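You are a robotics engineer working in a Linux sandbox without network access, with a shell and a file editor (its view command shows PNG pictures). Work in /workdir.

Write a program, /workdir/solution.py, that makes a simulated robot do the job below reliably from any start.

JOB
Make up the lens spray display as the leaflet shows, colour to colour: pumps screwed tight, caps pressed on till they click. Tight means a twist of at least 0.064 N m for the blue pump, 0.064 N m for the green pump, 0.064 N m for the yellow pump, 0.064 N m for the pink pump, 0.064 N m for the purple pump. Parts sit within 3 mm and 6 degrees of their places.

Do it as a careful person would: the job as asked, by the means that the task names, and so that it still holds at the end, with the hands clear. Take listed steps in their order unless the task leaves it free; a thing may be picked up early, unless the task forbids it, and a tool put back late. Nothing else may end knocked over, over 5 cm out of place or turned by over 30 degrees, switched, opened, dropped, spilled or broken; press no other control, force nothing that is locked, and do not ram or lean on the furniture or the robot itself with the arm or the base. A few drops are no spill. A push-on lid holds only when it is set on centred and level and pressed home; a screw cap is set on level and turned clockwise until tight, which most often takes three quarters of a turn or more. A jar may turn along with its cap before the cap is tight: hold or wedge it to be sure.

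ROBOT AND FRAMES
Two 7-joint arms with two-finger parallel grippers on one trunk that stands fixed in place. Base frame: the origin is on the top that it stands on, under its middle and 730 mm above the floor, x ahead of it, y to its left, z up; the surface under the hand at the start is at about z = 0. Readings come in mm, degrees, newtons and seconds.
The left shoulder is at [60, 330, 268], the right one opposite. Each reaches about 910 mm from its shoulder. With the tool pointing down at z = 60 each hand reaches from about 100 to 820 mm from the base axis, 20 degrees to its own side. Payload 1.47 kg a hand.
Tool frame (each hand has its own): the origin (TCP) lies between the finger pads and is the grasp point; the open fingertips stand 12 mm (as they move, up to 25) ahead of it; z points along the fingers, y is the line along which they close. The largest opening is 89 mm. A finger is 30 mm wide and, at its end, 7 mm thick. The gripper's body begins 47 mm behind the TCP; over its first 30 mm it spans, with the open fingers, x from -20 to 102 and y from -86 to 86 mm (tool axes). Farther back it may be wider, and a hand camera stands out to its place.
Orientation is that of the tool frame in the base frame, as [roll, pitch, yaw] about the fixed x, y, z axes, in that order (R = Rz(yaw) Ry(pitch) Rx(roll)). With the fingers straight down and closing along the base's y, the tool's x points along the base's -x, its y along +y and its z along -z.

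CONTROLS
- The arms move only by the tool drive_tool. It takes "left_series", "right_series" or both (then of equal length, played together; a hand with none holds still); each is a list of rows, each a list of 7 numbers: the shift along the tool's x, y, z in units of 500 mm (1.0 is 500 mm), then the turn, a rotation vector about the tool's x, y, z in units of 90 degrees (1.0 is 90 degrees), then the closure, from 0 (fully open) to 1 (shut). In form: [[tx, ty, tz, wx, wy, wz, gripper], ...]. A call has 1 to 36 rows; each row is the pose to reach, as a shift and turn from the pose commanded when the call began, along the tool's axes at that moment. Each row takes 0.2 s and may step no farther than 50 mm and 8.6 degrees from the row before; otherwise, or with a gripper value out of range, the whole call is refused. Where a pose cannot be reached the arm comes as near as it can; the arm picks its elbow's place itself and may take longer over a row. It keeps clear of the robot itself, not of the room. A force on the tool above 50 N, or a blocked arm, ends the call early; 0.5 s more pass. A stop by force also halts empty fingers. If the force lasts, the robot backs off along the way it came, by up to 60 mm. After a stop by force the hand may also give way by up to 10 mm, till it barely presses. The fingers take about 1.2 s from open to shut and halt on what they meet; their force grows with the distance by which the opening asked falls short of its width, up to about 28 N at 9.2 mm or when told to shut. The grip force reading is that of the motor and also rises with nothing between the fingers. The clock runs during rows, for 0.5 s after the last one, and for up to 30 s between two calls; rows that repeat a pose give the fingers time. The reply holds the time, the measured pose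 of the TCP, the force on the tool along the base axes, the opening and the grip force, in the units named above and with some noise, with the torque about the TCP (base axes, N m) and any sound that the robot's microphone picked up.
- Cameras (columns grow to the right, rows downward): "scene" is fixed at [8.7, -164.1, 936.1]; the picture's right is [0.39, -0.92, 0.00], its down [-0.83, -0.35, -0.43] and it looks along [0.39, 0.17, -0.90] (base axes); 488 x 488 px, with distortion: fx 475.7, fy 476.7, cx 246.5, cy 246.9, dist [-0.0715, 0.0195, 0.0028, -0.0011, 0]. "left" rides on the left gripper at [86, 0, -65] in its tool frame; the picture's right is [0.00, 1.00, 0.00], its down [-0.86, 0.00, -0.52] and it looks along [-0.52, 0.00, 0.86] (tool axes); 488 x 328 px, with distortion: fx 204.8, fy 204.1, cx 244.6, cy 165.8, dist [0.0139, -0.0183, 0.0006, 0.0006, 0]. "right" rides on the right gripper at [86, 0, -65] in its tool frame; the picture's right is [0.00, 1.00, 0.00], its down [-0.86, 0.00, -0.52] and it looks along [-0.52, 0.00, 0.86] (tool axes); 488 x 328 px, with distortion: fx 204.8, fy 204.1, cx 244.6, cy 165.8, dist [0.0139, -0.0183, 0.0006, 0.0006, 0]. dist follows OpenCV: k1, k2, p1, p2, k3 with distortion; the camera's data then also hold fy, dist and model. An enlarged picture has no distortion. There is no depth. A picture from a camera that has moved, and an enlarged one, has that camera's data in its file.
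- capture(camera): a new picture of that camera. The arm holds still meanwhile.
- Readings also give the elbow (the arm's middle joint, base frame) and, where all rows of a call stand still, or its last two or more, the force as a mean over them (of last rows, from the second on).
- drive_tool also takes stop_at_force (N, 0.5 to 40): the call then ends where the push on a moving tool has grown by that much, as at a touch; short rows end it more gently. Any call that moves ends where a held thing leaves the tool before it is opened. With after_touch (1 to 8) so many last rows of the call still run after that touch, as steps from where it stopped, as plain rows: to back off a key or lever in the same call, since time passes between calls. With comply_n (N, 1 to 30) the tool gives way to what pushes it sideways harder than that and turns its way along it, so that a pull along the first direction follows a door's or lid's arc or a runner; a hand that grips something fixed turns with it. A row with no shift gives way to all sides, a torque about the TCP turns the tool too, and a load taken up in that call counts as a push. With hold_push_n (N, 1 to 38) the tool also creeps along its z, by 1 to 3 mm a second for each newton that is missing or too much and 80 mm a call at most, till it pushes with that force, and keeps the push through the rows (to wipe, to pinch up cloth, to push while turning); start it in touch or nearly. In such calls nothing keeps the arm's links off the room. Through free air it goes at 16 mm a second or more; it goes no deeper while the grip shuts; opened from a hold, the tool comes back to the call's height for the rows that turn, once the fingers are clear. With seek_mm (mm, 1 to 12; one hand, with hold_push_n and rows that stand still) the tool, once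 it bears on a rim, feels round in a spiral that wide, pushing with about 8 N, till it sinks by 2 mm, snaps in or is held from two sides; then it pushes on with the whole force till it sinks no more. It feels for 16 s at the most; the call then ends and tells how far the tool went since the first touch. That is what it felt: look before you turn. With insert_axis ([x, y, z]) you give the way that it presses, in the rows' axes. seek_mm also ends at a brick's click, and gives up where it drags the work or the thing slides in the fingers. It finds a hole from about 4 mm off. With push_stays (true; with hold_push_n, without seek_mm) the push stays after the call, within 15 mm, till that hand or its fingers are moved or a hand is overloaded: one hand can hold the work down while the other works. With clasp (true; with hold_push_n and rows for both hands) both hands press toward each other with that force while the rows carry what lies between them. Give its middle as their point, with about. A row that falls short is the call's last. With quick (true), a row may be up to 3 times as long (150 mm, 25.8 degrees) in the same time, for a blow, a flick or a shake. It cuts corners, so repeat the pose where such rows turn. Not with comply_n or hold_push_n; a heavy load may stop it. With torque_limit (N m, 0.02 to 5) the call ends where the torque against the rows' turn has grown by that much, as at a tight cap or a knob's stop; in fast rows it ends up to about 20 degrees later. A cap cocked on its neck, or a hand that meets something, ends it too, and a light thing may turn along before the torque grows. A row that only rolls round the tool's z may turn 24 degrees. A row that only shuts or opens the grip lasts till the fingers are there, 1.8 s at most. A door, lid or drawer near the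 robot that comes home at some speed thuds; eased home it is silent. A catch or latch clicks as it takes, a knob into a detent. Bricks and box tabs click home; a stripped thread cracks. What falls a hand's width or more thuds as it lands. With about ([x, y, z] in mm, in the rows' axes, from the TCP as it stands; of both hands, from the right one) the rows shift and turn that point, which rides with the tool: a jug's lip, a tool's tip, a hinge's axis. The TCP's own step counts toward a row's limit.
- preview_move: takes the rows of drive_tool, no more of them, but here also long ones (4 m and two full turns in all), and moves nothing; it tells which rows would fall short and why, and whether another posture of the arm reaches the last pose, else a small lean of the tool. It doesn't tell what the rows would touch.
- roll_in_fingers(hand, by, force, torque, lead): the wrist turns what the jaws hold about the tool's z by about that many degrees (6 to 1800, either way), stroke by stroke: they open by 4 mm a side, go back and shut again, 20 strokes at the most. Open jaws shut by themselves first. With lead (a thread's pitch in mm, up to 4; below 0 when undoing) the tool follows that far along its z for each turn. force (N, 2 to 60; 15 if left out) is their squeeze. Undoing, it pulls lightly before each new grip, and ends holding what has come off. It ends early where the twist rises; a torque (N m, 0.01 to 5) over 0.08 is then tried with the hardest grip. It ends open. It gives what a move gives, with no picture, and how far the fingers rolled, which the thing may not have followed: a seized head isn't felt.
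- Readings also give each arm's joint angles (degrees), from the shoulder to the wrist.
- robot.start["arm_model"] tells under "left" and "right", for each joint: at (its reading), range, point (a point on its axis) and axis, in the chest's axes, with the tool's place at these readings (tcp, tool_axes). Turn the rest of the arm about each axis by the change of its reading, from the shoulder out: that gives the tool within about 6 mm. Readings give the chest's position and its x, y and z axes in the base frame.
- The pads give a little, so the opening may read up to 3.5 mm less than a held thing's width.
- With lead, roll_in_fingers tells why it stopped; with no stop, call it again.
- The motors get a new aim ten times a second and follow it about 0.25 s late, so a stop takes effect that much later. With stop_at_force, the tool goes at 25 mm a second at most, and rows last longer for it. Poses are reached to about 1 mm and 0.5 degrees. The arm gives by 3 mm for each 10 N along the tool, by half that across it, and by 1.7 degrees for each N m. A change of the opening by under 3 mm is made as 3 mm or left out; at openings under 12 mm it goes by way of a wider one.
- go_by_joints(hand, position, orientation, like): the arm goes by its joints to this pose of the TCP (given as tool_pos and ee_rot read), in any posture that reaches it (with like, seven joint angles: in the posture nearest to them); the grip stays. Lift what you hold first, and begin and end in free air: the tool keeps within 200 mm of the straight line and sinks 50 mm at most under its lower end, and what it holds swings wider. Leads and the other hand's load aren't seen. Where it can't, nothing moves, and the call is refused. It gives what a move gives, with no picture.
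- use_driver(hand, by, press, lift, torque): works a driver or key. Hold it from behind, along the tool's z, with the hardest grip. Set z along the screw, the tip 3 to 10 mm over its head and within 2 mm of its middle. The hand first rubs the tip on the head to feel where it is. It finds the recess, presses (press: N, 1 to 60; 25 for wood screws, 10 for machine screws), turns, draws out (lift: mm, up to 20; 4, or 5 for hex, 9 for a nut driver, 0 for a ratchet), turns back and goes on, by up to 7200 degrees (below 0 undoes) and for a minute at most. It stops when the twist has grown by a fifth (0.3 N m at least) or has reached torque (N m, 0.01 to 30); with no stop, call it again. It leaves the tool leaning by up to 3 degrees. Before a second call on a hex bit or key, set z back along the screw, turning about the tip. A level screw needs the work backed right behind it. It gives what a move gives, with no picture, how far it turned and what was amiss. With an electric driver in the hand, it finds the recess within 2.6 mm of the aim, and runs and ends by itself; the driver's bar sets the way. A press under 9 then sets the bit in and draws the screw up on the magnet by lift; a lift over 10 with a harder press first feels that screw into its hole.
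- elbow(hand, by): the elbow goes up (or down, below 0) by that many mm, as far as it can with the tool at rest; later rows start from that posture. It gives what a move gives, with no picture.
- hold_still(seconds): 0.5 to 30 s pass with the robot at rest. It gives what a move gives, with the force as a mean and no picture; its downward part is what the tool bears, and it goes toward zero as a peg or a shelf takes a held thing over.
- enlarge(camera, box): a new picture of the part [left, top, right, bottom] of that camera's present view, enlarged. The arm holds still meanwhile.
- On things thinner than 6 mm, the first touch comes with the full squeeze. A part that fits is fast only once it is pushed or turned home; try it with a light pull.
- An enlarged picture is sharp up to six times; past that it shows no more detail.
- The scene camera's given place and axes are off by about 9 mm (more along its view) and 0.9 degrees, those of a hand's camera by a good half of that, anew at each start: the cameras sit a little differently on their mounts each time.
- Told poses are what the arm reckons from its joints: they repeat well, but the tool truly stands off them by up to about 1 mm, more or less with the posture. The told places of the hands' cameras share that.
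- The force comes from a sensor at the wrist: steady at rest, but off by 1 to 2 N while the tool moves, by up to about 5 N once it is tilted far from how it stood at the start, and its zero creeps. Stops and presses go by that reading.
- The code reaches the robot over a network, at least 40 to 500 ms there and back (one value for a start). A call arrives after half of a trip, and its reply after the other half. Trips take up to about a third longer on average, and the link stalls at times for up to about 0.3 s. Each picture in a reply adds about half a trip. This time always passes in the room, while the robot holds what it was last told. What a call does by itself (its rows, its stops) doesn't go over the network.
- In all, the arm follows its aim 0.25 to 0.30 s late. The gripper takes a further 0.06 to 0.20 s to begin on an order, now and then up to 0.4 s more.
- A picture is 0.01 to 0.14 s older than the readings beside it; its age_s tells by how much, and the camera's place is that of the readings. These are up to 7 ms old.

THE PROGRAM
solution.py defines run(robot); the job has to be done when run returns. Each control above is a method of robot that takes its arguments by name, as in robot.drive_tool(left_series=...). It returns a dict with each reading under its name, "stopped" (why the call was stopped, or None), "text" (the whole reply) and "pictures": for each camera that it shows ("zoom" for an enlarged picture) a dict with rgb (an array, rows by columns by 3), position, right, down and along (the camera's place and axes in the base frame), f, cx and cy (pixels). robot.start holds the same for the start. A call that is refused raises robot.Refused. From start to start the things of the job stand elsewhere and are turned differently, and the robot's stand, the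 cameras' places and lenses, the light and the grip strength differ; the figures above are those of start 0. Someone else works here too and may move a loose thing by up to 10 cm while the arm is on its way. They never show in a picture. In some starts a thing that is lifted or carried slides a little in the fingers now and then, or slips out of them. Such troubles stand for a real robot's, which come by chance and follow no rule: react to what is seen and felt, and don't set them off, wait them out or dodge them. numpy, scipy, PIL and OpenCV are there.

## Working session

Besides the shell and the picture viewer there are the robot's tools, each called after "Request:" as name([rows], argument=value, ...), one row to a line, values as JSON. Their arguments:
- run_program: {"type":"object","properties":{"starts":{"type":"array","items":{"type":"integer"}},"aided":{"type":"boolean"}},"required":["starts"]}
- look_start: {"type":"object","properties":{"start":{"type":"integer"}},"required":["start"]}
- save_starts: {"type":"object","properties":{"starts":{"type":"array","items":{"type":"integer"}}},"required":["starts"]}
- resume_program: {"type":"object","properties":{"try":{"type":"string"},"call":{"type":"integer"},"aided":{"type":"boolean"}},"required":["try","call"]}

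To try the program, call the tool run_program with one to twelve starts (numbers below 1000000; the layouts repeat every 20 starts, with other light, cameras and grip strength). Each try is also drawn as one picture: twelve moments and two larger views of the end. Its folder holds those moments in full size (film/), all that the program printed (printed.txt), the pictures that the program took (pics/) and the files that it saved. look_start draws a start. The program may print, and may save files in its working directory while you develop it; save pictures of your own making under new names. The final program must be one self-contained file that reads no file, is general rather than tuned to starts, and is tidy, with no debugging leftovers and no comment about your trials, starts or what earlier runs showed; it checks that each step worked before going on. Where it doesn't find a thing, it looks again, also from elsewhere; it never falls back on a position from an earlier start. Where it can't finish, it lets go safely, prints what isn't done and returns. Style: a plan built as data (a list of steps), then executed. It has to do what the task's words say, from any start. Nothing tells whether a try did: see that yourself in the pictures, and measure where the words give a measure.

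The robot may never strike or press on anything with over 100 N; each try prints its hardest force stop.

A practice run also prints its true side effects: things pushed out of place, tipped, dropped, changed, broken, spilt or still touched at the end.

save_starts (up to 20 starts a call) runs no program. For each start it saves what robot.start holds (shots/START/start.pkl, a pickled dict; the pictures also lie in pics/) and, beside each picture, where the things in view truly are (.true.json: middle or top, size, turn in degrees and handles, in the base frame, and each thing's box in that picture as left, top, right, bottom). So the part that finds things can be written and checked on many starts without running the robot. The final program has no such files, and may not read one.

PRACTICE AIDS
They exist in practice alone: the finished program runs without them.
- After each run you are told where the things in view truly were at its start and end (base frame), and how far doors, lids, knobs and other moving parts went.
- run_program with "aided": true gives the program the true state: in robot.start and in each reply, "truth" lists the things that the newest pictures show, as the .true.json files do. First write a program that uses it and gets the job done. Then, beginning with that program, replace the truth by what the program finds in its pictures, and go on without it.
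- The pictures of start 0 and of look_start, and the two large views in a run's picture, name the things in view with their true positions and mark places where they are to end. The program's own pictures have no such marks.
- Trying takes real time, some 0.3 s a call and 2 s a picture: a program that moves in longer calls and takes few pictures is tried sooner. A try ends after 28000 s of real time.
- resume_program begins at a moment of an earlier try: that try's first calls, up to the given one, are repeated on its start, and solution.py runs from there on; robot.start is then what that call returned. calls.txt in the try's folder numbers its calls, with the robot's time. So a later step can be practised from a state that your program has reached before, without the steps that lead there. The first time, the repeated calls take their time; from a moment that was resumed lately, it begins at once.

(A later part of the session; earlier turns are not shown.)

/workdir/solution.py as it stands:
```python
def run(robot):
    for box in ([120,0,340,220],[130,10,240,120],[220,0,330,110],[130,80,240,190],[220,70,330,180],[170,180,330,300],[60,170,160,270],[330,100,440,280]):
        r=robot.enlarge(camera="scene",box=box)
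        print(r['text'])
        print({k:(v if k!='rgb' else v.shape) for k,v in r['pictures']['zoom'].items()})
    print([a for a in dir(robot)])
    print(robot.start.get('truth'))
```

Request:
run_program(starts=[2], aided=true)

```text
start 2: the program ran to its end; ended at 4 s after 8 calls; force stops 0; side effects: none; picture: runs/002_start2/film.png
truly, at the start (base frame, mm): counter block middle [330.0, -30.0, 14.0], turned -90.0 degrees; blue bottle middle [401.0, 178.0, 39.0], turned 44.0 degrees; green bottle middle [108.0, 142.0, 39.0], turned -178.0 degrees; yellow bottle middle [348.0, 221.0, 39.0], turned -76.0 degrees; pink bottle middle [445.0, 262.0, 39.0], turned 110.0 degrees; purple bottle middle [246.0, 195.0, 39.0], turned -147.0 degrees; header card middle [330.0, -253.0, 83.0], turned 0.0 degrees; blue pump middle [156.0, 211.0, 12.0], turned -24.0 degrees; blue cap middle [436.0, -311.0, 12.0], turned 51.0 degrees; green pump middle [171.0, -241.0, 12.0], turned 77.0 degrees; green cap middle [281.0, -195.0, 12.0], turned 25.0 degrees; yellow pump middle [234.0, -15.0, 12.0], turned 3.0 degrees; yellow cap middle [243.0, 59.0, 12.0], turned -6.0 degrees; pink pump middle [410.0, 94.0, 12.0], turned -69.0 degrees; pink cap middle [154.0, -59.0, 12.0], turned 90.0 degrees; purple pump middle [106.0, -30.0, 12.0], turned -89.0 degrees
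truly, at the end (base frame, mm): counter block middle [330.0, -30.0, 14.0], turned -90.0 degrees; blue bottle middle [401.0, 178.0, 39.0], turned 44.0 degrees; green bottle middle [108.0, 142.0, 39.0], turned -178.0 degrees; yellow bottle middle [348.0, 221.0, 39.0], turned -76.0 degrees; pink bottle middle [445.0, 262.0, 39.0], turned 110.0 degrees; purple bottle middle [246.0, 195.0, 39.0], turned -147.0 degrees; header card middle [330.0, -253.0, 83.0], turned 0.0 degrees; blue pump middle [156.0, 211.0, 12.0], turned -24.0 degrees; blue cap middle [436.0, -311.0, 12.0], turned 51.0 degrees; green pump middle [171.0, -241.0, 12.0], turned 77.0 degrees; green cap middle [281.0, -195.0, 12.0], turned 25.0 degrees; yellow pump middle [234.0, -15.0, 12.0], turned 3.0 degrees; yellow cap middle [243.0, 59.0, 12.0], turned -6.0 degrees; pink pump middle [410.0, 94.0, 12.0], turned -69.0 degrees; pink cap middle [154.0, -59.0, 12.0], turned 90.0 degrees; purple pump middle [106.0, -30.0, 12.0], turned -89.0 degrees
getattribute__', '__getstate__', '__gt__', '__hash__', '__init__', '__init_subclass__', '__le__', '__lt__', '__module__', '__ne__', '__new__', '__reduce__', '__reduce_ex__', '__repr__', '__setattr__', '__sizeof__', '__static_attributes__', '__str__', '__subclasshook__', '__weakref__', '_answer', '_n', 'start']
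[{'name': 'counter block', 'centre': [330.0, -30.0, 14.0], 'size': [260.0, 80.0, 28.0], 'yaw': -90.0, 'tilt': 0, 'foot_top_z': [0.0, 28.0]}, {'name': 'blue bottle', 'centre': [401.0, 178.0, 39.0], 'size': [28.0, 28.0, 77.0], 'yaw': 44.0, 'tilt': 0, 'foot_top_z': [0.0, 77.0]}, {'name': 'green bottle', 'centre': [108.0, 142.0, 39.0], 'size': [28.0, 28.0, 77.0], 'yaw': -178.0, 'tilt': 0, 'foot_top_z': [0.0, 77.0]}, {'name': 'yellow bottle', 'centre': [348.0, 221.0, 39.0], 'size': [28.0, 28.0, 77.0], 'yaw': -76.0, 'tilt': 0, 'foot_top_z': [0.0, 77.0]}, {'name': 'pink bottle', 'centre': [445.0, 262.0, 39.0], 'size': [28.0, 28.0, 77.0], 'yaw': 110.0, 'tilt': 0, 'foot_top_z': [0.0, 77.0]}, {'name': 'purple bottle', 'centre': [246.0, 195.0, 39.0], 'size': [28.0, 28.0, 77.0], 'yaw': -147.0, 'tilt': 0, 'foot_top_z': [0.0, 77.0]}, {'name': 'header card', 'centre': [330.0, -253.0, 83.0], 'size': [200.0, 3.0, 160.0], 'yaw': 0.0, 'tilt': 2, 'foot_top_z': [3.0, 163.0]}, {'name': 'blue pump', 'centre': [156.0, 211.0, 12.0], 'size': [23.0, 23.0, 82.0], 'yaw': -24.0, 'tilt': 90, 'foot_top_z': [0.0, 23.0]}, {'name': 'blue cap', 'centre': [436.0, -311.0, 12.0], 'size': [20.0, 20.0, 24.0], 'yaw': 51.0, 'tilt': 0, 'foot_top_z': [0.0, 24.0]}, {'name': 'green pump', 'centre': [171.0, -241.0, 12.0], 'size': [23.0, 23.0, 82.0], 'yaw': 77.0, 'tilt': 90, 'foot_top_z': [0.0, 23.0]}, {'name': 'green cap', 'centre': [281.0, -195.0, 12.0], 'size': [20.0, 20.0, 24.0], 'yaw': 25.0, 'tilt': 0, 'foot_top_z': [0.0, 24.0]}, {'name': 'yellow pump', 'centre': [234.0, -15.0, 12.0], 'size': [23.0, 23.0, 82.0], 'yaw': 3.0, 'tilt': 90, 'foot_top_z': [0.0, 23.0]}, {'name': 'yellow cap', 'centre': [243.0, 59.0, 12.0], 'size': [20.0, 20.0, 24.0], 'yaw': -6.0, 'tilt': 0, 'foot_top_z': [0.0, 24.0]}, {'name': 'pink pump',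 'centre': [410.0, 94.0, 12.0], 'size': [23.0, 23.0, 82.0], 'yaw': -69.0, 'tilt': 90, 'foot_top_z': [0.0, 23.0]}, {'name': 'pink cap', 'centre': [154.0, -59.0, 12.0], 'size': [20.0, 20.0, 24.0], 'yaw': 90.0, 'tilt': 0, 'foot_top_z': [0.0, 24.0]}, {'name': 'purple pump', 'centre': [106.0, -30.0, 12.0], 'size': [23.0, 23.0, 82.0], 'yaw': -89.0, 'tilt': 90, 'foot_top_z': [0.0, 23.0]}]
```

```bash
cd /workdir; ls -R runs/002_start2 | head -60; cat runs/002_start2/calls.txt; head -c 1500 runs/002_start2/printed.txt; cat runs/002_start2/pics/001*.json; python3 -c "
from PIL import Image
import glob
for f in sorted(glob.glob('runs/002_start2/pics/*.png')): print(f,Image.open(f).size)"
```

```text
runs/002_start2:
calls.txt
film
film.png
pics
printed.txt
solution.py

runs/002_start2/film:
00_0s.png
01_0s.png
02_0s.png
03_0s.png
04_0s.png
05_0s.png
06_4s.png
07_4s.png
08_4s.png
09_4s.png
10_4s.png
11_4s.png

runs/002_start2/pics:
000_left.json
000_left.png
000_right.json
000_right.png
000_scene.json
000_scene.png
001_zoom.json
001_zoom.png
002_zoom.json
002_zoom.png
003_zoom.json
003_zoom.png
004_zoom.json
004_zoom.png
005_zoom.json
005_zoom.png
006_zoom.json
006_zoom.png
007_zoom.json
007_zoom.png
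008_zoom.json
008_zoom.png
1 0.2 s enlarge
2 0.8 s enlarge
3 1.3 s enlarge
4 1.8 s enlarge
5 2.3 s enlarge
6 2.8 s enlarge
7 3.3 s enlarge
8 3.8 s enlarge
2.17 times; it has an f, cx and cy of its own
{'position': array([-108.9,   93.5,  971.7]), 'right': array([-0.2456, -0.9694,  0.    ]), 'down': array([-0.8755,  0.2218, -0.4294]), 'along': array([ 0.4162, -0.1055, -0.9031]), 'f': 1261.2, 'cx': 280.2, 'cy': 546.3, 'age_s': 0.07, 'rgb': (488, 488, 3)}
4.31 times; it has an f, cx and cy of its own
{'position': array([-108.9,   93.5,  971.7]), 'right': array([-0.2456, -0.9694,  0.    ]), 'down': array([-0.8755,  0.2218, -0.4294]), 'along': array([ 0.4162, -0.1055, -0.9031]), 'f': 2497.1, 'cx': 512.4, 'cy': 1036.0, 'age_s': 0.057, 'rgb': (488, 488, 3)}
4.30 times; it has an f, cx and cy of its own
{'position': array([-108.9,   93.5,  971.7]), 'right': array([-0.2456, -0.9694,  0.    ]), 'down': array([-0.8755,  0.2218, -0.4294]), 'along': array([ 0.4162, -0.1055, -0.9031]), 'f': 2493.5, 'cx': 118.6, 'cy': 1078.7, 'age_s': 0.1, 'rgb': (488, 488, 3)}
4.38 times; it has an f, cx and cy of its own
{'position': array([-108.9,   93.5,  971.7]), 'right': array([-0.2456, -0.9694,  0.    ]), 'down': array([-0.8755,  0.2218, -0.4294]), 'along': array([ 0.4162, -0.1055, -0.9031]), 'f': 2538.4, 'cx': 515.5, 'cy': 736.9, 'age_s': 0.07, 'rgb': (488, 488, 3)}
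4.37 times; it has an f, cx and cy of its own
{'position': array([-108.9,   93.5,  971.7]), 'right': array([-0.2456, -0.9694,  0.    ]), 'down': array([-0.8755,  0.2218, -0.4294]), 'along': array([ 0.4162, -0.1055, -0.9031]), 'f': 2536.5, 'cx': 117.7, 'cy': 780.5, 'age_s': 0.063, 'rgb': (4{"position": [-108.9, 93.5, 971.7], "right": [-0.2456, -0.9694, 0.0], "down": [-0.8755, 0.2218, -0.4294], "along": [0.4162, -0.1055, -0.9031], "f": 1261.2, "cx": 280.2, "cy": 546.3, "age_s": 0.07}runs/002_start2/pics/000_left.png (488, 328)
runs/002_start2/pics/000_right.png (488, 328)
runs/002_start2/pics/000_scene.png (488, 488)
runs/002_start2/pics/001_zoom.png (488, 488)
runs/002_start2/pics/002_zoom.png (488, 488)
runs/002_start2/pics/003_zoom.png (488, 488)
runs/002_start2/pics/004_zoom.png (488, 488)
runs/002_start2/pics/005_zoom.png (488, 488)
runs/002_start2/pics/006_zoom.png (488, 488)
runs/002_start2/pics/007_zoom.png (488, 488)
runs/002_start2/pics/008_zoom.png (488, 488)
```

```bash
cd /workdir; cat > mont.py <<'E'
import sys
from PIL import Image
def mont(files,out,cols=3,scale=1):
    ims=[Image.open(f).convert('RGB') if isinstance(f,str) else f for f in files]
    w=max(i.size[0] for i in ims);h=max(i.size[1] for i in ims)
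    rows=(len(ims)+cols-1)//cols
    W=Image.new('RGB',(w*cols,h*rows))
    for k,i in enumerate(ims): W.paste(i,((k%cols)*w,(k//cols)*h))
    if scale!=1: W=W.resize((int(W.size[0]*scale),int(W.size[1]*scale)),Image.LANCZOS)
    W.save(out)
if __name__=='__main__':
    mont(sys.argv[4:],sys.argv[1],int(sys.argv[2]),float(sys.argv[3]))
E
python3 mont.py pics/a.png 3 1 runs/002_start2/pics/00[2-7]_zoom.png
```

```text
(no output)
```

View /workdir/pics/a.png

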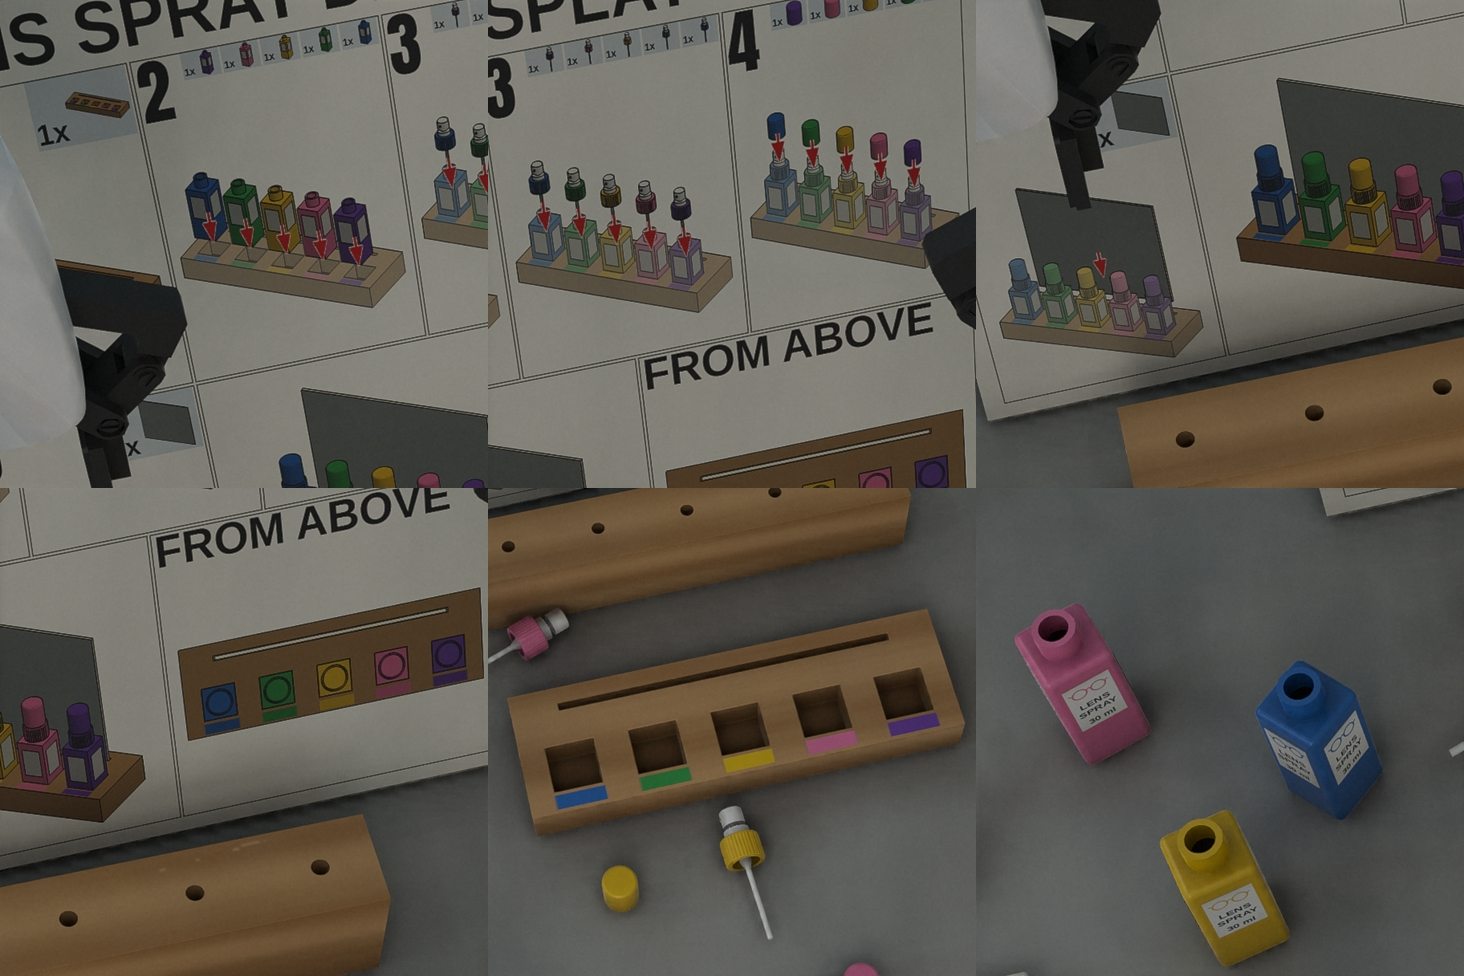

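```bash
cd /workdir; mkdir -p dev; cat > dev/base.py <<'E'
import numpy as np, time, pickle, math
from scipy.spatial.transform import Rotation as Rot
np.set_printoptions(precision=2,suppress=True,linewidth=200)
def Rz(a): return Rot.from_euler('z',a,degrees=True).as_matrix()
def Ry(a): return Rot.from_euler('y',a,degrees=True).as_matrix()
def Rx(a): return Rot.from_euler('x',a,degrees=True).as_matrix()
DOWN=np.diag([-1.,1,-1])
def down(yaw=0,tilt=0): return Rz(yaw)@DOWN@Ry(tilt)
class B:
    def __init__(s,robot):
        s.r=robot; s.last=robot.start; s.grip={h:(0 if s.last[h+'_gripper_width']>87 else 1-s.last[h+'_gripper_width']/89) for h in('left','right')}; s.log=[]
        for h in s.grip:
            if s.last[h+'_gripper_force']>10: s.grip[h]=1
    def pose(s,h):
        return np.array(s.last[h+'_tool_pos']),Rot.from_euler('xyz',s.last[h+'_ee_rot'],degrees=True).as_matrix()
    def call(s,name,**k):
        t=time.time()
        r=getattr(s.r,name)(**k)
        if 'left_tool_pos' in r: s.last=r
        s.log.append((name,k,r))
        return r
    def rows(s,h,p,R,g,step=35,ang=7,n=None):
        p0,R0=s.pose(h)
        d=R0.T@(np.array(p)-p0); w=Rot.from_matrix(R0.T@R).as_rotvec(degrees=True)
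        n=n or max(1,int(np.ceil(max(np.linalg.norm(d)/step,np.linalg.norm(w)/ang))))
        return [[*(d*i/n/500),*(w*i/n/90),g] for i in range(1,n+1)]
    def move(s,h,p=None,R=None,g=None,step=35,ang=7,n=None,hold=0,**k):
        p0,R0=s.pose(h)
        p=p0 if p is None else p; R=R0 if R is None else R
        if g is not None: s.grip[h]=g
        rows=s.rows(h,p,R,s.grip[h],step,ang,n)
        rows=[[float(x) for x in r] for r in rows]
        r=s.call('drive_tool',**{h+'_series':rows+rows[-1:]*hold},**k)
        p1,R1=s.pose(h)
        print(h,'t',r['t'],'->',p1,'err',p1-p,np.round(Rot.from_matrix(R.T@R1).as_rotvec(degrees=True),2),'w',r[h+'_gripper_width'],'gf',r[h+'_gripper_force'],'F',r[h+'_contact_force'],'M',r[h+'_moment'],r['stopped'],[l for l in r['text'].split('\n') if not l.startswith(('left_','right_','chest','t:'))])
        return r
    def width(s,h,w,**k):
        s.grip[h]=float(np.clip(1-w/89,0,1))
        r=s.call('drive_tool',**{h+'_series':[[0,0,0,0,0,0,s.grip[h]]]},**k)
        print(h,'t',r['t'],'width',w,'->',r[h+'_gripper_width'],r[h+'_gripper_force'],r[h+'_contact_force'],r['stopped'],[l for l in r['text'].split('\n') if not l.startswith(('left_','right_','chest','t:'))])
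        return r
    def save(s):
        pickle.dump(s.log,open('log.pkl','wb'))
def T(r): return {t['name']:t for t in r.get('truth',[])}
E
cat > dev/e1.py <<'E'
def run(robot):
    b=B(robot)
    r=b.move('left',[300,150,300],down(0))
    print(r['text']); print(r.keys()); print(r['pictures'].keys() if 'pictures' in r else None)
    r=b.call('capture',camera='left'); print(r['text']); print(r.keys())
    r=b.call('preview_move',left_series=[[0.5,0,0.5,0,0,0,0],[0.5,0.3,0.5,0,0,0,0],[-2,0,0,0,0,0,0]]); print(r['text']); print(r)
    # left camera looks at the right gripper from the side
    b.move('right',[330,-100,330],down(0))
    b.move('left',[330,200,380],Rz(-90)@DOWN@Ry(-45))
    r=b.call('capture',camera='left')
    r=b.call('capture',camera='right')
    r=b.call('capture',camera='scene')
    r=b.call('enlarge',camera='left',box=[150,50,340,240]); print(r['text'])
    b.save()
E
cat dev/base.py dev/e1.py > solution.py
```

```text
(no output)
```

Request:
run_program(starts=[2], aided=true)

```text
start 2: the program ran to its end; ended at 11 s after 9 calls; force stops 0; side effects: none; picture: runs/003_start2/film.png
truly, at the start (base frame, mm): counter block middle [330.0, -30.0, 14.0], turned -90.0 degrees; blue bottle middle [401.0, 178.0, 39.0], turned 44.0 degrees; green bottle middle [108.0, 142.0, 39.0], turned -178.0 degrees; yellow bottle middle [348.0, 221.0, 39.0], turned -76.0 degrees; pink bottle middle [445.0, 262.0, 39.0], turned 110.0 degrees; purple bottle middle [246.0, 195.0, 39.0], turned -147.0 degrees; header card middle [330.0, -253.0, 83.0], turned 0.0 degrees; blue pump middle [156.0, 211.0, 12.0], turned -24.0 degrees; blue cap middle [436.0, -311.0, 12.0], turned 51.0 degrees; green pump middle [171.0, -241.0,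 12.0], turned 77.0 degrees; green cap middle [281.0, -195.0, 12.0], turned 25.0 degrees; yellow pump middle [234.0, -15.0, 12.0], turned 3.0 degrees; yellow cap middle [243.0, 59.0, 12.0], turned -6.0 degrees; pink pump middle [410.0, 94.0, 12.0], turned -69.0 degrees; pink cap middle [154.0, -59.0, 12.0], turned 90.0 degrees; purple pump middle [106.0, -30.0, 12.0], turned -89.0 degrees
truly, at the end (base frame, mm): counter block middle [330.0, -30.0, 14.0], turned -90.0 degrees; blue bottle middle [401.0, 178.0, 39.0], turned 44.0 degrees; green bottle middle [108.0, 142.0, 39.0], turned -178.0 degrees; yellow bottle middle [348.0, 221.0, 39.0], turned -76.0 degrees; pink bottle middle [445.0, 262.0, 39.0], turned 110.0 degrees; purple bottle middle [246.0, 195.0, 39.0], turned -147.0 degrees; header card middle [330.0, -253.0, 83.0], turned 0.0 degrees; blue pump middle [156.0, 211.0, 12.0], turned -24.0 degrees; blue cap middle [436.0, -311.0, 12.0], turned 51.0 degrees; green pump middle [171.0, -241.0, 12.0], turned 77.0 degrees; green cap middle [281.0, -195.0, 12.0], turned 25.0 degrees; yellow pump middle [234.0, -15.0, 12.0], turned 3.0 degrees; yellow cap middle [243.0, 59.0, 12.0], turned -6.0 degrees; pink pump middle [410.0, 94.0, 12.0], turned -69.0 degrees; pink cap middle [154.0, -59.0, 12.0], turned 90.0 degrees; purple pump middle [106.0, -30.0, 12.0], turned -89.0 degrees
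 [108.0, 142.0, 39.0], 'size': [28.0, 28.0, 77.0], 'yaw': -178.0, 'tilt': 0, 'foot_top_z': [0.0, 77.0]}, {'name': 'yellow bottle', 'centre': [348.0, 221.0, 39.0], 'size': [28.0, 28.0, 77.0], 'yaw': -76.0, 'tilt': 0, 'foot_top_z': [0.0, 77.0]}, {'name': 'pink bottle', 'centre': [445.0, 262.0, 39.0], 'size': [28.0, 28.0, 77.0], 'yaw': 110.0, 'tilt': 0, 'foot_top_z': [0.0, 77.0]}, {'name': 'purple bottle', 'centre': [246.0, 195.0, 39.0], 'size': [28.0, 28.0, 77.0], 'yaw': -147.0, 'tilt': 0, 'foot_top_z': [0.0, 77.0]}, {'name': 'header card', 'centre': [330.0, -253.0, 83.0], 'size': [200.0, 3.0, 160.0], 'yaw': 0.0, 'tilt': 2, 'foot_top_z': [3.0, 163.0]}, {'name': 'blue pump', 'centre': [156.0, 211.0, 12.0], 'size': [23.0, 23.0, 82.0], 'yaw': -24.0, 'tilt': 90, 'foot_top_z': [0.0, 23.0]}, {'name': 'blue cap', 'centre': [436.0, -311.0, 12.0], 'size': [20.0, 20.0, 24.0], 'yaw': 51.0, 'tilt': 0, 'foot_top_z': [0.0, 24.0]}, {'name': 'green pump', 'centre': [171.0, -241.0, 12.0], 'size': [23.0, 23.0, 82.0], 'yaw': 77.0, 'tilt': 90, 'foot_top_z': [0.0, 23.0]}, {'name': 'green cap', 'centre': [281.0, -195.0, 12.0], 'size': [20.0, 20.0, 24.0], 'yaw': 25.0, 'tilt': 0, 'foot_top_z': [0.0, 24.0]}, {'name': 'yellow pump', 'centre': [234.0, -15.0, 12.0], 'size': [23.0, 23.0, 82.0], 'yaw': 3.0, 'tilt': 90, 'foot_top_z': [0.0, 23.0]}, {'name': 'yellow cap', 'centre': [243.0, 59.0, 12.0], 'size': [20.0, 20.0, 24.0], 'yaw': -6.0, 'tilt': 0, 'foot_top_z': [0.0, 24.0]}, {'name': 'pink pump', 'centre': [410.0, 94.0, 12.0], 'size': [23.0, 23.0, 82.0], 'yaw': -69.0, 'tilt': 90, 'foot_top_z': [0.0, 23.0]}, {'name': 'pink cap', 'centre': [154.0, -59.0, 12.0], 'size': [20.0, 20.0, 24.0], 'yaw': 90.0, 'tilt': 0, 'foot_top_z': [0.0, 24.0]}, {'name': 'purple pump', 'centre': [106.0, -30.0, 12.0], 'size':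 [23.0, 23.0, 82.0], 'yaw': -89.0, 'tilt': 90, 'foot_top_z': [0.0, 23.0]}], 'pictures': {}}
right t 5.4 -> [ 330.7 -101.5  329.9] err [ 0.7 -1.5 -0.1] [-0. -0.  0.] w 88.8 gf 0.1 F [-0.5, 0.1, 0.1] M [-0.02, -0.08, 0.01] None ["right joints allow a turn about the tool's z of: [320.0, -110.0]"]
left t 9.2 -> [327.8 195.2 375.4] err [-2.2 -4.8 -4.6] [-2.12  2.62 -5.87] w 88.8 gf 0.0 F [0.7, 1.9, 0.2] M [-0.19, 0.07, -0.07] None ['left hand out of reach, approached as far as the arm can: row 15 (row 15: joint 2, 7 at its end (1 is at the shoulder); short by 6.0 mm and 7.0 degrees)', "left joints allow a turn about the tool's z of: [0.0, -360.0]"]
1.72 times; it has an f, cx and cy of its own
```

```bash
cd /workdir; d=$(ls -d runs/* | tail -1); cat $d/printed.txt; ls $d $d/pics
```

```text
left t 1.8 -> [299.8 150.2 299.3] err [-0.2  0.2 -0.7] [ 0.  -0.2  0. ] w 88.8 gf 0.2 F [-0.2, -0.2, -0.1] M [0.03, -0.02, 0.0] None ["left joints allow a turn about the tool's z of: [120.0, -360.0]"]
t: 1.8
left_tool_pos: [299.8, 150.2, 299.3]
left_ee_rot: [-180.0, 0.2, 180.0]
left_contact_force: [-0.2, -0.2, -0.1]
left_moment: [0.03, -0.02, 0.0]
left_gripper_width: 88.8
left_gripper_force: 0.2
left_joint angles: [42.3, -35.7, -4.1, 136.9, -2.5, 78.7, -140.5]
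left_elbow: [-33.0, 419.0, 536.1]
right_tool_pos: [403.0, -227.1, 302.4]
right_ee_rot: [180.0, 0.0, 180.0]
right_contact_force: [-0.1, -0.1, 0.1]
right_moment: [0.01, -0.02, 0.0]
right_gripper_width: 88.8
right_gripper_force: 0.2
right_joint angles: [77.2, -37.6, -45.6, 126.3, -26.1, 82.8, -138.3]
right_elbow: [63.0, -484.0, 522.9]
left joints allow a turn about the tool's z of: [120.0, -360.0]
chest position: [0.1, 0.2, 267.9]
chest axes: [[1.0, 0.0, 0.0], [0.0, 1.0, 0.0], [0.0, 0.0, 1.0]]
dict_keys(['stopped', 'text', 't', 'left_tool_pos', 'left_ee_rot', 'left_contact_force', 'left_moment', 'left_gripper_width', 'left_gripper_force', 'left_joint angles', 'left_elbow', 'right_tool_pos', 'right_ee_rot', 'right_contact_force', 'right_moment', 'right_gripper_width', 'right_gripper_force', 'right_joint angles', 'right_elbow', "left joints allow a turn about the tool's z of", 'chest position', 'chest axes', 'truth', 'pictures'])
dict_keys([])
taken
dict_keys(['stopped', 'text', 'taken', 'truth', 'pictures'])
left hand would fall short: row 2, 3 (row 2: joint 4 at its end (1 is at the shoulder); short by 140.0 mm and 0.0 degrees; no clear posture reaches the last pose from here)
{'stopped': None, 'text': 'left hand would fall short: row 2, 3 (row 2: joint 4 at its end (1 is at the shoulder); short by 140.0 mm and 0.0 degrees; no clear posture reaches the last pose from here)', 'left hand would fall short': 'row 2, 3 (row 2: joint 4 at its end (1 is at the shoulder); short by 140.0 mm and 0.0 degrees; no clear posture reaches the last pose from here)', 'truth': [{'name': 'counter block', 'centre': [330.0, -30.0, 14.0], 'size': [260.0, 80.0, 28.0], 'yaw': -90.0, 'tilt': 0, 'foot_top_z': [0.0, 28.0]}, {'name': 'blue bottle', 'centre': [401.0, 178.0, 39.0], 'size': [28.0, 28.0, 77.0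], 'yaw': 44.0, 'tilt': 0, 'foot_top_z': [0.0, 77.0]}, {'name': 'green bottle', 'centre': [108.0, 142.0, 39.0], 'size': [28.0, 28.0, 77.0], 'yaw': -178.0, 'tilt': 0, 'foot_top_z': [0.0, 77.0]}, {'name': 'yellow bottle', 'centre': [348.0, 221.0, 39.0], 'size': [28.0, 28.0, 77.0], 'yaw': -76.0, 'tilt': 0, 'foot_top_z': [0.0, 77.0]}, {'name': 'pink bottle', 'centre': [445.0, 262.0, 39.0], 'size': [28.0, 28.0, 77.0], 'yaw': 110.0, 'tilt': 0, 'foot_top_z': [0.0, 77.0]}, {'name': 'purple bottle', 'centre': [246.0, 195.0, 39.0], 'size': [28.0, 28.0, 77.0], 'yaw': -147.0, 'tilt': 0, 'foot_top_z': [0.0, 77.0]}, {'name': 'header card', 'centre': [330.0, -253.0, 83.0], 'size': [200.0, 3.0, 160.0], 'yaw': 0.0, 'tilt': 2, 'foot_top_z': [3.0, 163.0]}, {'name': 'blue pump', 'centre': [156.0, 211.0, 12.0], 'size': [23.0, 23.0, 82.0], 'yaw': -24.0, 'tilt': 90, 'foot_top_z': [0.0, 23.0]}, {'name': 'blue cap', 'centre': [436.0, -311.0, 12.0], 'size': [20.0, 20.0, 24.0], 'yaw': 51.0, 'tilt': 0, 'foot_top_z': [0.0, 24.0]}, {'name': 'green pump', 'centre': [171.0, -241.0, 12.0], 'size': [23.0, 23.0, 82.0], 'yaw': 77.0, 'tilt': 90, 'foot_top_z': [0.0, 23.0]}, {'name': 'green cap', 'centre': [281.0, -195.0, 12.0], 'size': [20.0, 20.0, 24.0], 'yaw': 25.0, 'tilt': 0, 'foot_top_z': [0.0, 24.0]}, {'name': 'yellow pump', 'centre': [234.0, -15.0, 12.0], 'size': [23.0, 23.0, 82.0], 'yaw': 3.0, 'tilt': 90, 'foot_top_z': [0.0, 23.0]}, {'name': 'yellow cap', 'centre': [243.0, 59.0, 12.0], 'size': [20.0, 20.0, 24.0], 'yaw': -6.0, 'tilt': 0, 'foot_top_z': [0.0, 24.0]}, {'name': 'pink pump', 'centre': [410.0, 94.0, 12.0], 'size': [23.0, 23.0, 82.0], 'yaw': -69.0, 'tilt': 90, 'foot_top_z': [0.0, 23.0]}, {'name': 'pink cap', 'centre': [154.0, -59.0, 12.0], 'size': [20.0, 20.0, 24.0], 'yaw': 90.0, 'tilt': 0, 'foot_top_z':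 [0.0, 24.0]}, {'name': 'purple pump', 'centre': [106.0, -30.0, 12.0], 'size': [23.0, 23.0, 82.0], 'yaw': -89.0, 'tilt': 90, 'foot_top_z': [0.0, 23.0]}], 'pictures': {}}
right t 5.4 -> [ 330.7 -101.5  329.9] err [ 0.7 -1.5 -0.1] [-0. -0.  0.] w 88.8 gf 0.1 F [-0.5, 0.1, 0.1] M [-0.02, -0.08, 0.01] None ["right joints allow a turn about the tool's z of: [320.0, -110.0]"]
left t 9.2 -> [327.8 195.2 375.4] err [-2.2 -4.8 -4.6] [-2.12  2.62 -5.87] w 88.8 gf 0.0 F [0.7, 1.9, 0.2] M [-0.19, 0.07, -0.07] None ['left hand out of reach, approached as far as the arm can: row 15 (row 15: joint 2, 7 at its end (1 is at the shoulder); short by 6.0 mm and 7.0 degrees)', "left joints allow a turn about the tool's z of: [0.0, -360.0]"]
1.72 times; it has an f, cx and cy of its own
runs/003_start2:
calls.txt
film
film.png
log.pkl
pics
printed.txt
solution.py

runs/003_start2/pics:
000_left.json
000_left.png
000_right.json
000_right.png
000_scene.json
000_scene.png
002_left.json
002_left.png
007_left.json
007_left.png
008_right.json
008_right.png
009_scene.json
009_scene.png
010_zoom.json
010_zoom.png
```

```bash
cd /workdir; d=runs/003_start2/pics; python3 mont.py pics/a.png 3 1 $d/002_left.png $d/007_left.png $d/008_right.png $d/009_scene.png $d/010_zoom.png; python3 -c "
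from PIL import Image; print(Image.open('$d/010_zoom.png').size)"; cat $d/010_zoom.json
```

```text
(488, 327)
{"position": [316.0, 301.9, 366.5], "right": [0.9939, 0.1017, -0.0433], "down": [0.0705, -0.281, 0.9571], "along": [0.0852, -0.9543, -0.2865], "f": 352.2, "cx": 243.4, "cy": 199.6, "age_s": 0.03}
```

View /workdir/pics/a.png

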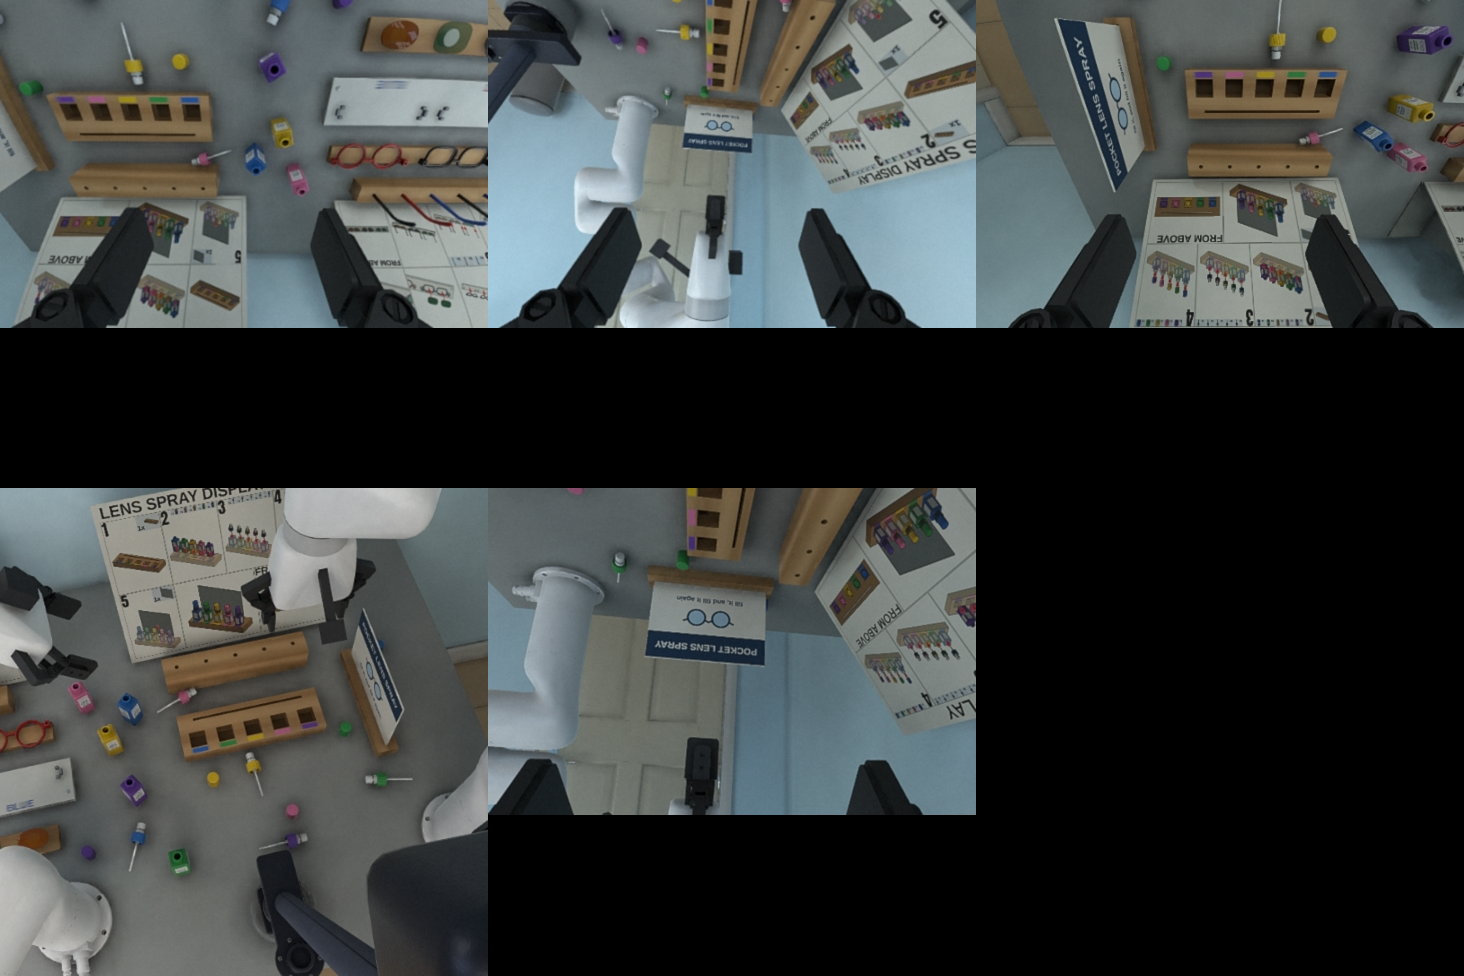

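View /workdir/runs/003_start2/film.png

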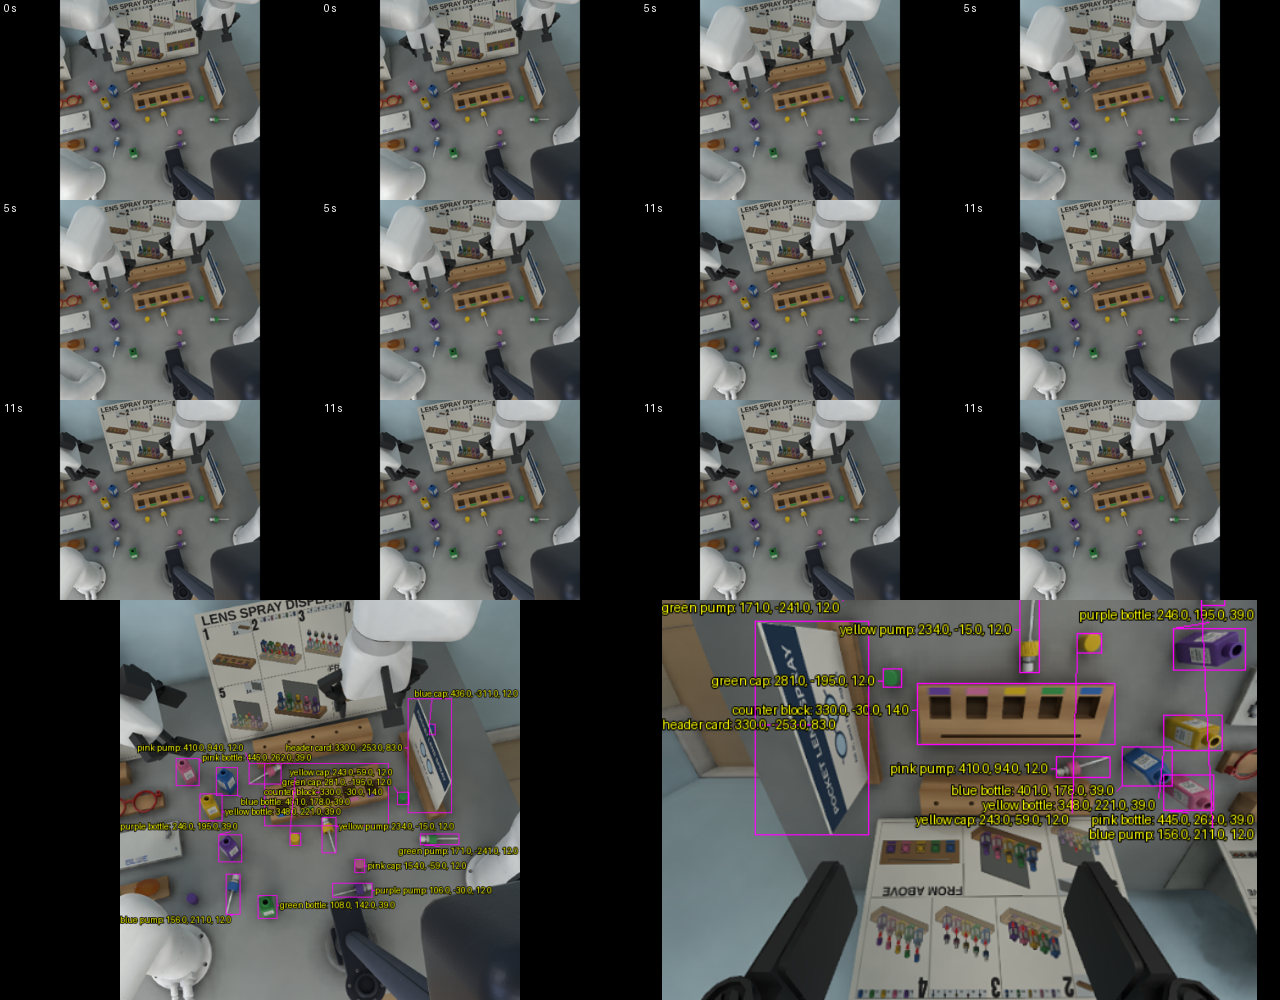

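```bash
cd /workdir; cat >> dev/base.py <<'E'
def euler(R): return [float(x) for x in Rot.from_matrix(R).as_euler('xyz',degrees=True)]
CAMP=np.array([86.,0,-65]); 
def tool_for_cam(cam,yaw,pitch):
    "camera at cam, looking toward azimuth yaw, pitch degrees from straight down"
    R=Rz(yaw)@DOWN@Ry(-(pitch-31.1))
    return np.array(cam)-R@CAMP,R
def gbj(b,h,p,R,like=None):
    k={} if like is None else {'like':[float(x) for x in like]}
    try:
        r=b.call('go_by_joints',hand=h,position=[float(x) for x in p],orientation=euler(R),**k)
        print('gbj',h,r['t'],r[h+'_tool_pos'],np.round(p,1),r[h+'_joint angles'],r['stopped'],[l for l in r['text'].split('\n') if not l.startswith(('left_','right_','chest','t:'))])
        return r
    except b.r.Refused as e:
        print('refused',h,p,e)
def zoom(b,cam,X,half):
    from_=b.last
    if cam=='scene': P=b.r.start['pictures']['scene']; c,ax=P['position'],np.array([P['right'],P['down'],P['along']])
    else:
        P=b.r.start['pictures'][cam]; s=b.r.start
        R0=Rot.from_euler('xyz',s[cam+'_ee_rot'],degrees=True).as_matrix(); p0=np.array(s[cam+'_tool_pos'])
        p,R=b.pose(cam); c=p+R@R0.T@(P['position']-p0); ax=np.array([P['right'],P['down'],P['along']])@R0@R.T
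    v=ax@(np.array(X)-c); u=P['f']*v[0]/v[2]+P['cx']; w=P['f']*v[1]/v[2]+P['cy']; H,W=P['rgb'].shape[:2]
    hw=half*P['f']/v[2]; hh=hw*H/W
    box=[max(0,u-hw),max(0,w-hh),min(W,u+hw),min(H,w+hh)]
    box=[int(x) for x in box]
    r=b.call('enlarge',camera=cam,box=box); print('zoom',cam,box,r['text']); return r
E
cat > dev/e1.py <<'E'
def run(robot):
    b=B(robot)
    b.move('right',[330,-100,300],down(0))
    p,R=tool_for_cam([330,220,330],-90,90)
    gbj(b,'left',p,R)
    b.call('capture',camera='left')
    zoom(b,'left',[330,-100,380],200)
    zoom(b,'left',[330,-100,330],130)
    b.move('right',[330,-100,300],down(-90))
    zoom(b,'left',[330,-100,380],200)
    for w in (89,60,40,28,15,0):
        b.width('right',w)
        zoom(b,'left',[330,-100,330],110)
    b.width('right',89)
    p,R=tool_for_cam([330,200,300],-150,80)
    gbj(b,'left',p,R)
    b.call('capture',camera='left')
    p,R=tool_for_cam([450,30,400],180,70)
    b.move('right',[330,-330,300],down(-90))
    gbj(b,'left',p,R)
    b.call('capture',camera='left')
    b.save()
E
cat dev/base.py dev/e1.py > solution.py
```

```text
(no output)
```

Request:
run_program(starts=[2])

```text
start 2: the program ran to its end; ended at 35 s after 25 calls; force stops 0; side effects: none; picture: runs/004_start2/film.png
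truly, at the start (base frame, mm): counter block middle [330.0, -30.0, 14.0], turned -90.0 degrees; blue bottle middle [401.0, 178.0, 39.0], turned 44.0 degrees; green bottle middle [108.0, 142.0, 39.0], turned -178.0 degrees; yellow bottle middle [348.0, 221.0, 39.0], turned -76.0 degrees; pink bottle middle [445.0, 262.0, 39.0], turned 110.0 degrees; purple bottle middle [246.0, 195.0, 39.0], turned -147.0 degrees; header card middle [330.0, -253.0, 83.0], turned 0.0 degrees; blue pump middle [156.0, 211.0, 12.0], turned -24.0 degrees; blue cap middle [436.0, -311.0, 12.0], turned 51.0 degrees; green pump middle [171.0, -241.0, 12.0], turned 77.0 degrees; green cap middle [281.0, -195.0, 12.0], turned 25.0 degrees; yellow pump middle [234.0, -15.0, 12.0], turned 3.0 degrees; yellow cap middle [243.0, 59.0, 12.0], turned -6.0 degrees; pink pump middle [410.0, 94.0, 12.0], turned -69.0 degrees; pink cap middle [154.0, -59.0, 12.0], turned 90.0 degrees; purple pump middle [106.0, -30.0, 12.0], turned -89.0 degrees
truly, at the end (base frame, mm): counter block middle [330.0, -30.0, 14.0], turned -90.0 degrees; blue bottle middle [401.0, 178.0, 39.0], turned 44.0 degrees; green bottle middle [108.0, 142.0, 39.0], turned -178.0 degrees; yellow bottle middle [348.0, 221.0, 39.0], turned -76.0 degrees; pink bottle middle [445.0, 262.0, 39.0], turned 110.0 degrees; purple bottle middle [246.0, 195.0, 39.0], turned -147.0 degrees; header card middle [330.0, -253.0, 83.0], turned 0.0 degrees; blue pump middle [156.0, 211.0, 12.0], turned -24.0 degrees; blue cap middle [436.0, -311.0, 12.0], turned 51.0 degrees; green pump middle [171.0, -241.0, 12.0], turned 77.0 degrees; green cap middle [281.0, -195.0, 12.0], turned 25.0 degrees; yellow pump middle [234.0, -15.0, 12.0],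 turned 3.0 degrees; yellow cap middle [243.0, 59.0, 12.0], turned -6.0 degrees; pink pump middle [410.0, 94.0, 12.0], turned -69.0 degrees; pink cap middle [154.0, -59.0, 12.0], turned 90.0 degrees; purple pump middle [106.0, -30.0, 12.0], turned -89.0 degrees
-> [ 329.3 -100.1  299.5] err [-0.7 -0.1 -0.5] [ 0.2 -0.1  0. ] w 88.8 gf 0.0 F [0.0, 0.1, 0.4] M [-0.01, -0.01, 0.0] None ["right joints allow a turn about the tool's z of: [320.0, -110.0]"]
gbj left 7.3 [329.7, 119.8, 369.9] [330.  119.9 370.1] [-15.4, -42.3, 11.4, 145.1, 65.5, 90.7, 74.1] None []
zoom left [117, 112, 373, 284] 1.90 times; it has an f, cx and cy of its own
zoom left [162, 110, 328, 222] 2.92 times; it has an f, cx and cy of its own
right t 12.2 -> [330.1 -99.8 299.7] err [ 0.1  0.2 -0.3] [ 0.1 -0.1  0. ] w 88.8 gf 0.0 F [-0.2, -0.2, -0.1] M [0.02, -0.04, 0.0] None ["right joints allow a turn about the tool's z of: [230.0, -200.0]"]
zoom left [116, 112, 372, 284] 1.90 times; it has an f, cx and cy of its own
right t 13.8 width 89 -> 88.8 0.1 [-0.2, -0.1, 0.0] None ["right joints allow a turn about the tool's z of: [230.0, -200.0]"]
zoom left [174, 119, 314, 213] 3.47 times; it has an f, cx and cy of its own
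right t 15.9 width 60 -> 59.9 0.1 [-0.2, -0.3, 0.0] None ["right joints allow a turn about the tool's z of: [230.0, -200.0]"]
zoom left [174, 119, 314, 213] 3.47 times; it has an f, cx and cy of its own
right t 18.1 width 40 -> 40.0 0.0 [-0.3, -0.2, 0.0] None ["right joints allow a turn about the tool's z of: [230.0, -200.0]"]
zoom left [174, 119, 314, 213] 3.47 times; it has an f, cx and cy of its own
right t 20.1 width 28 -> 28.0 0.2 [-0.2, -0.2, 0.0] None ["right joints allow a turn about the tool's z of: [230.0, -200.0]"]
zoom left [174, 119, 314, 213] 3.47 times; it has an f, cx and cy of its own
right t 22.3 width 15 -> 14.8 0.0 [-0.2, -0.2, 0.0] None ["right joints allow a turn about the tool's z of: [230.0, -200.0]"]
zoom left [174, 119, 314, 213] 3.47 times; it has an f, cx and cy of its own
right t 24.7 width 0 -> 0.0 21.3 [-0.1, -0.1, -0.1] None ["right joints allow a turn about the tool's z of: [230.0, -200.0]"]
zoom left [174, 119, 314, 213] 3.47 times; it has an f, cx and cy of its own
right t 27.4 width 89 -> 88.8 0.1 [-0.2, -0.1, 0.1] None ["right joints allow a turn about the tool's z of: [230.0, -200.0]"]
gbj left 29.2 [238.4, 146.8, 321.7] [238.6 147.2 322.1] [7.4, -21.9, 4.4, 130.0, 33.5, 109.8, 41.3] None []
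right t 32.1 -> [ 329.7 -330.7  299.4] err [-0.3 -0.7 -0.6] [ 0.1 -0.  -0.1] w 88.8 gf 0.0 F [-0.1, 0.1, 0.1] M [-0.01, -0.02, 0.0] None ["right joints allow a turn about the tool's z of: [360.0, -180.0]"]
gbj left 34.3 [342.1, 29.4, 403.2] [342.3  30.  403.4] [25.6, 15.3, 8.9, 72.1, 22.7, 123.8, 42.4] None []
```

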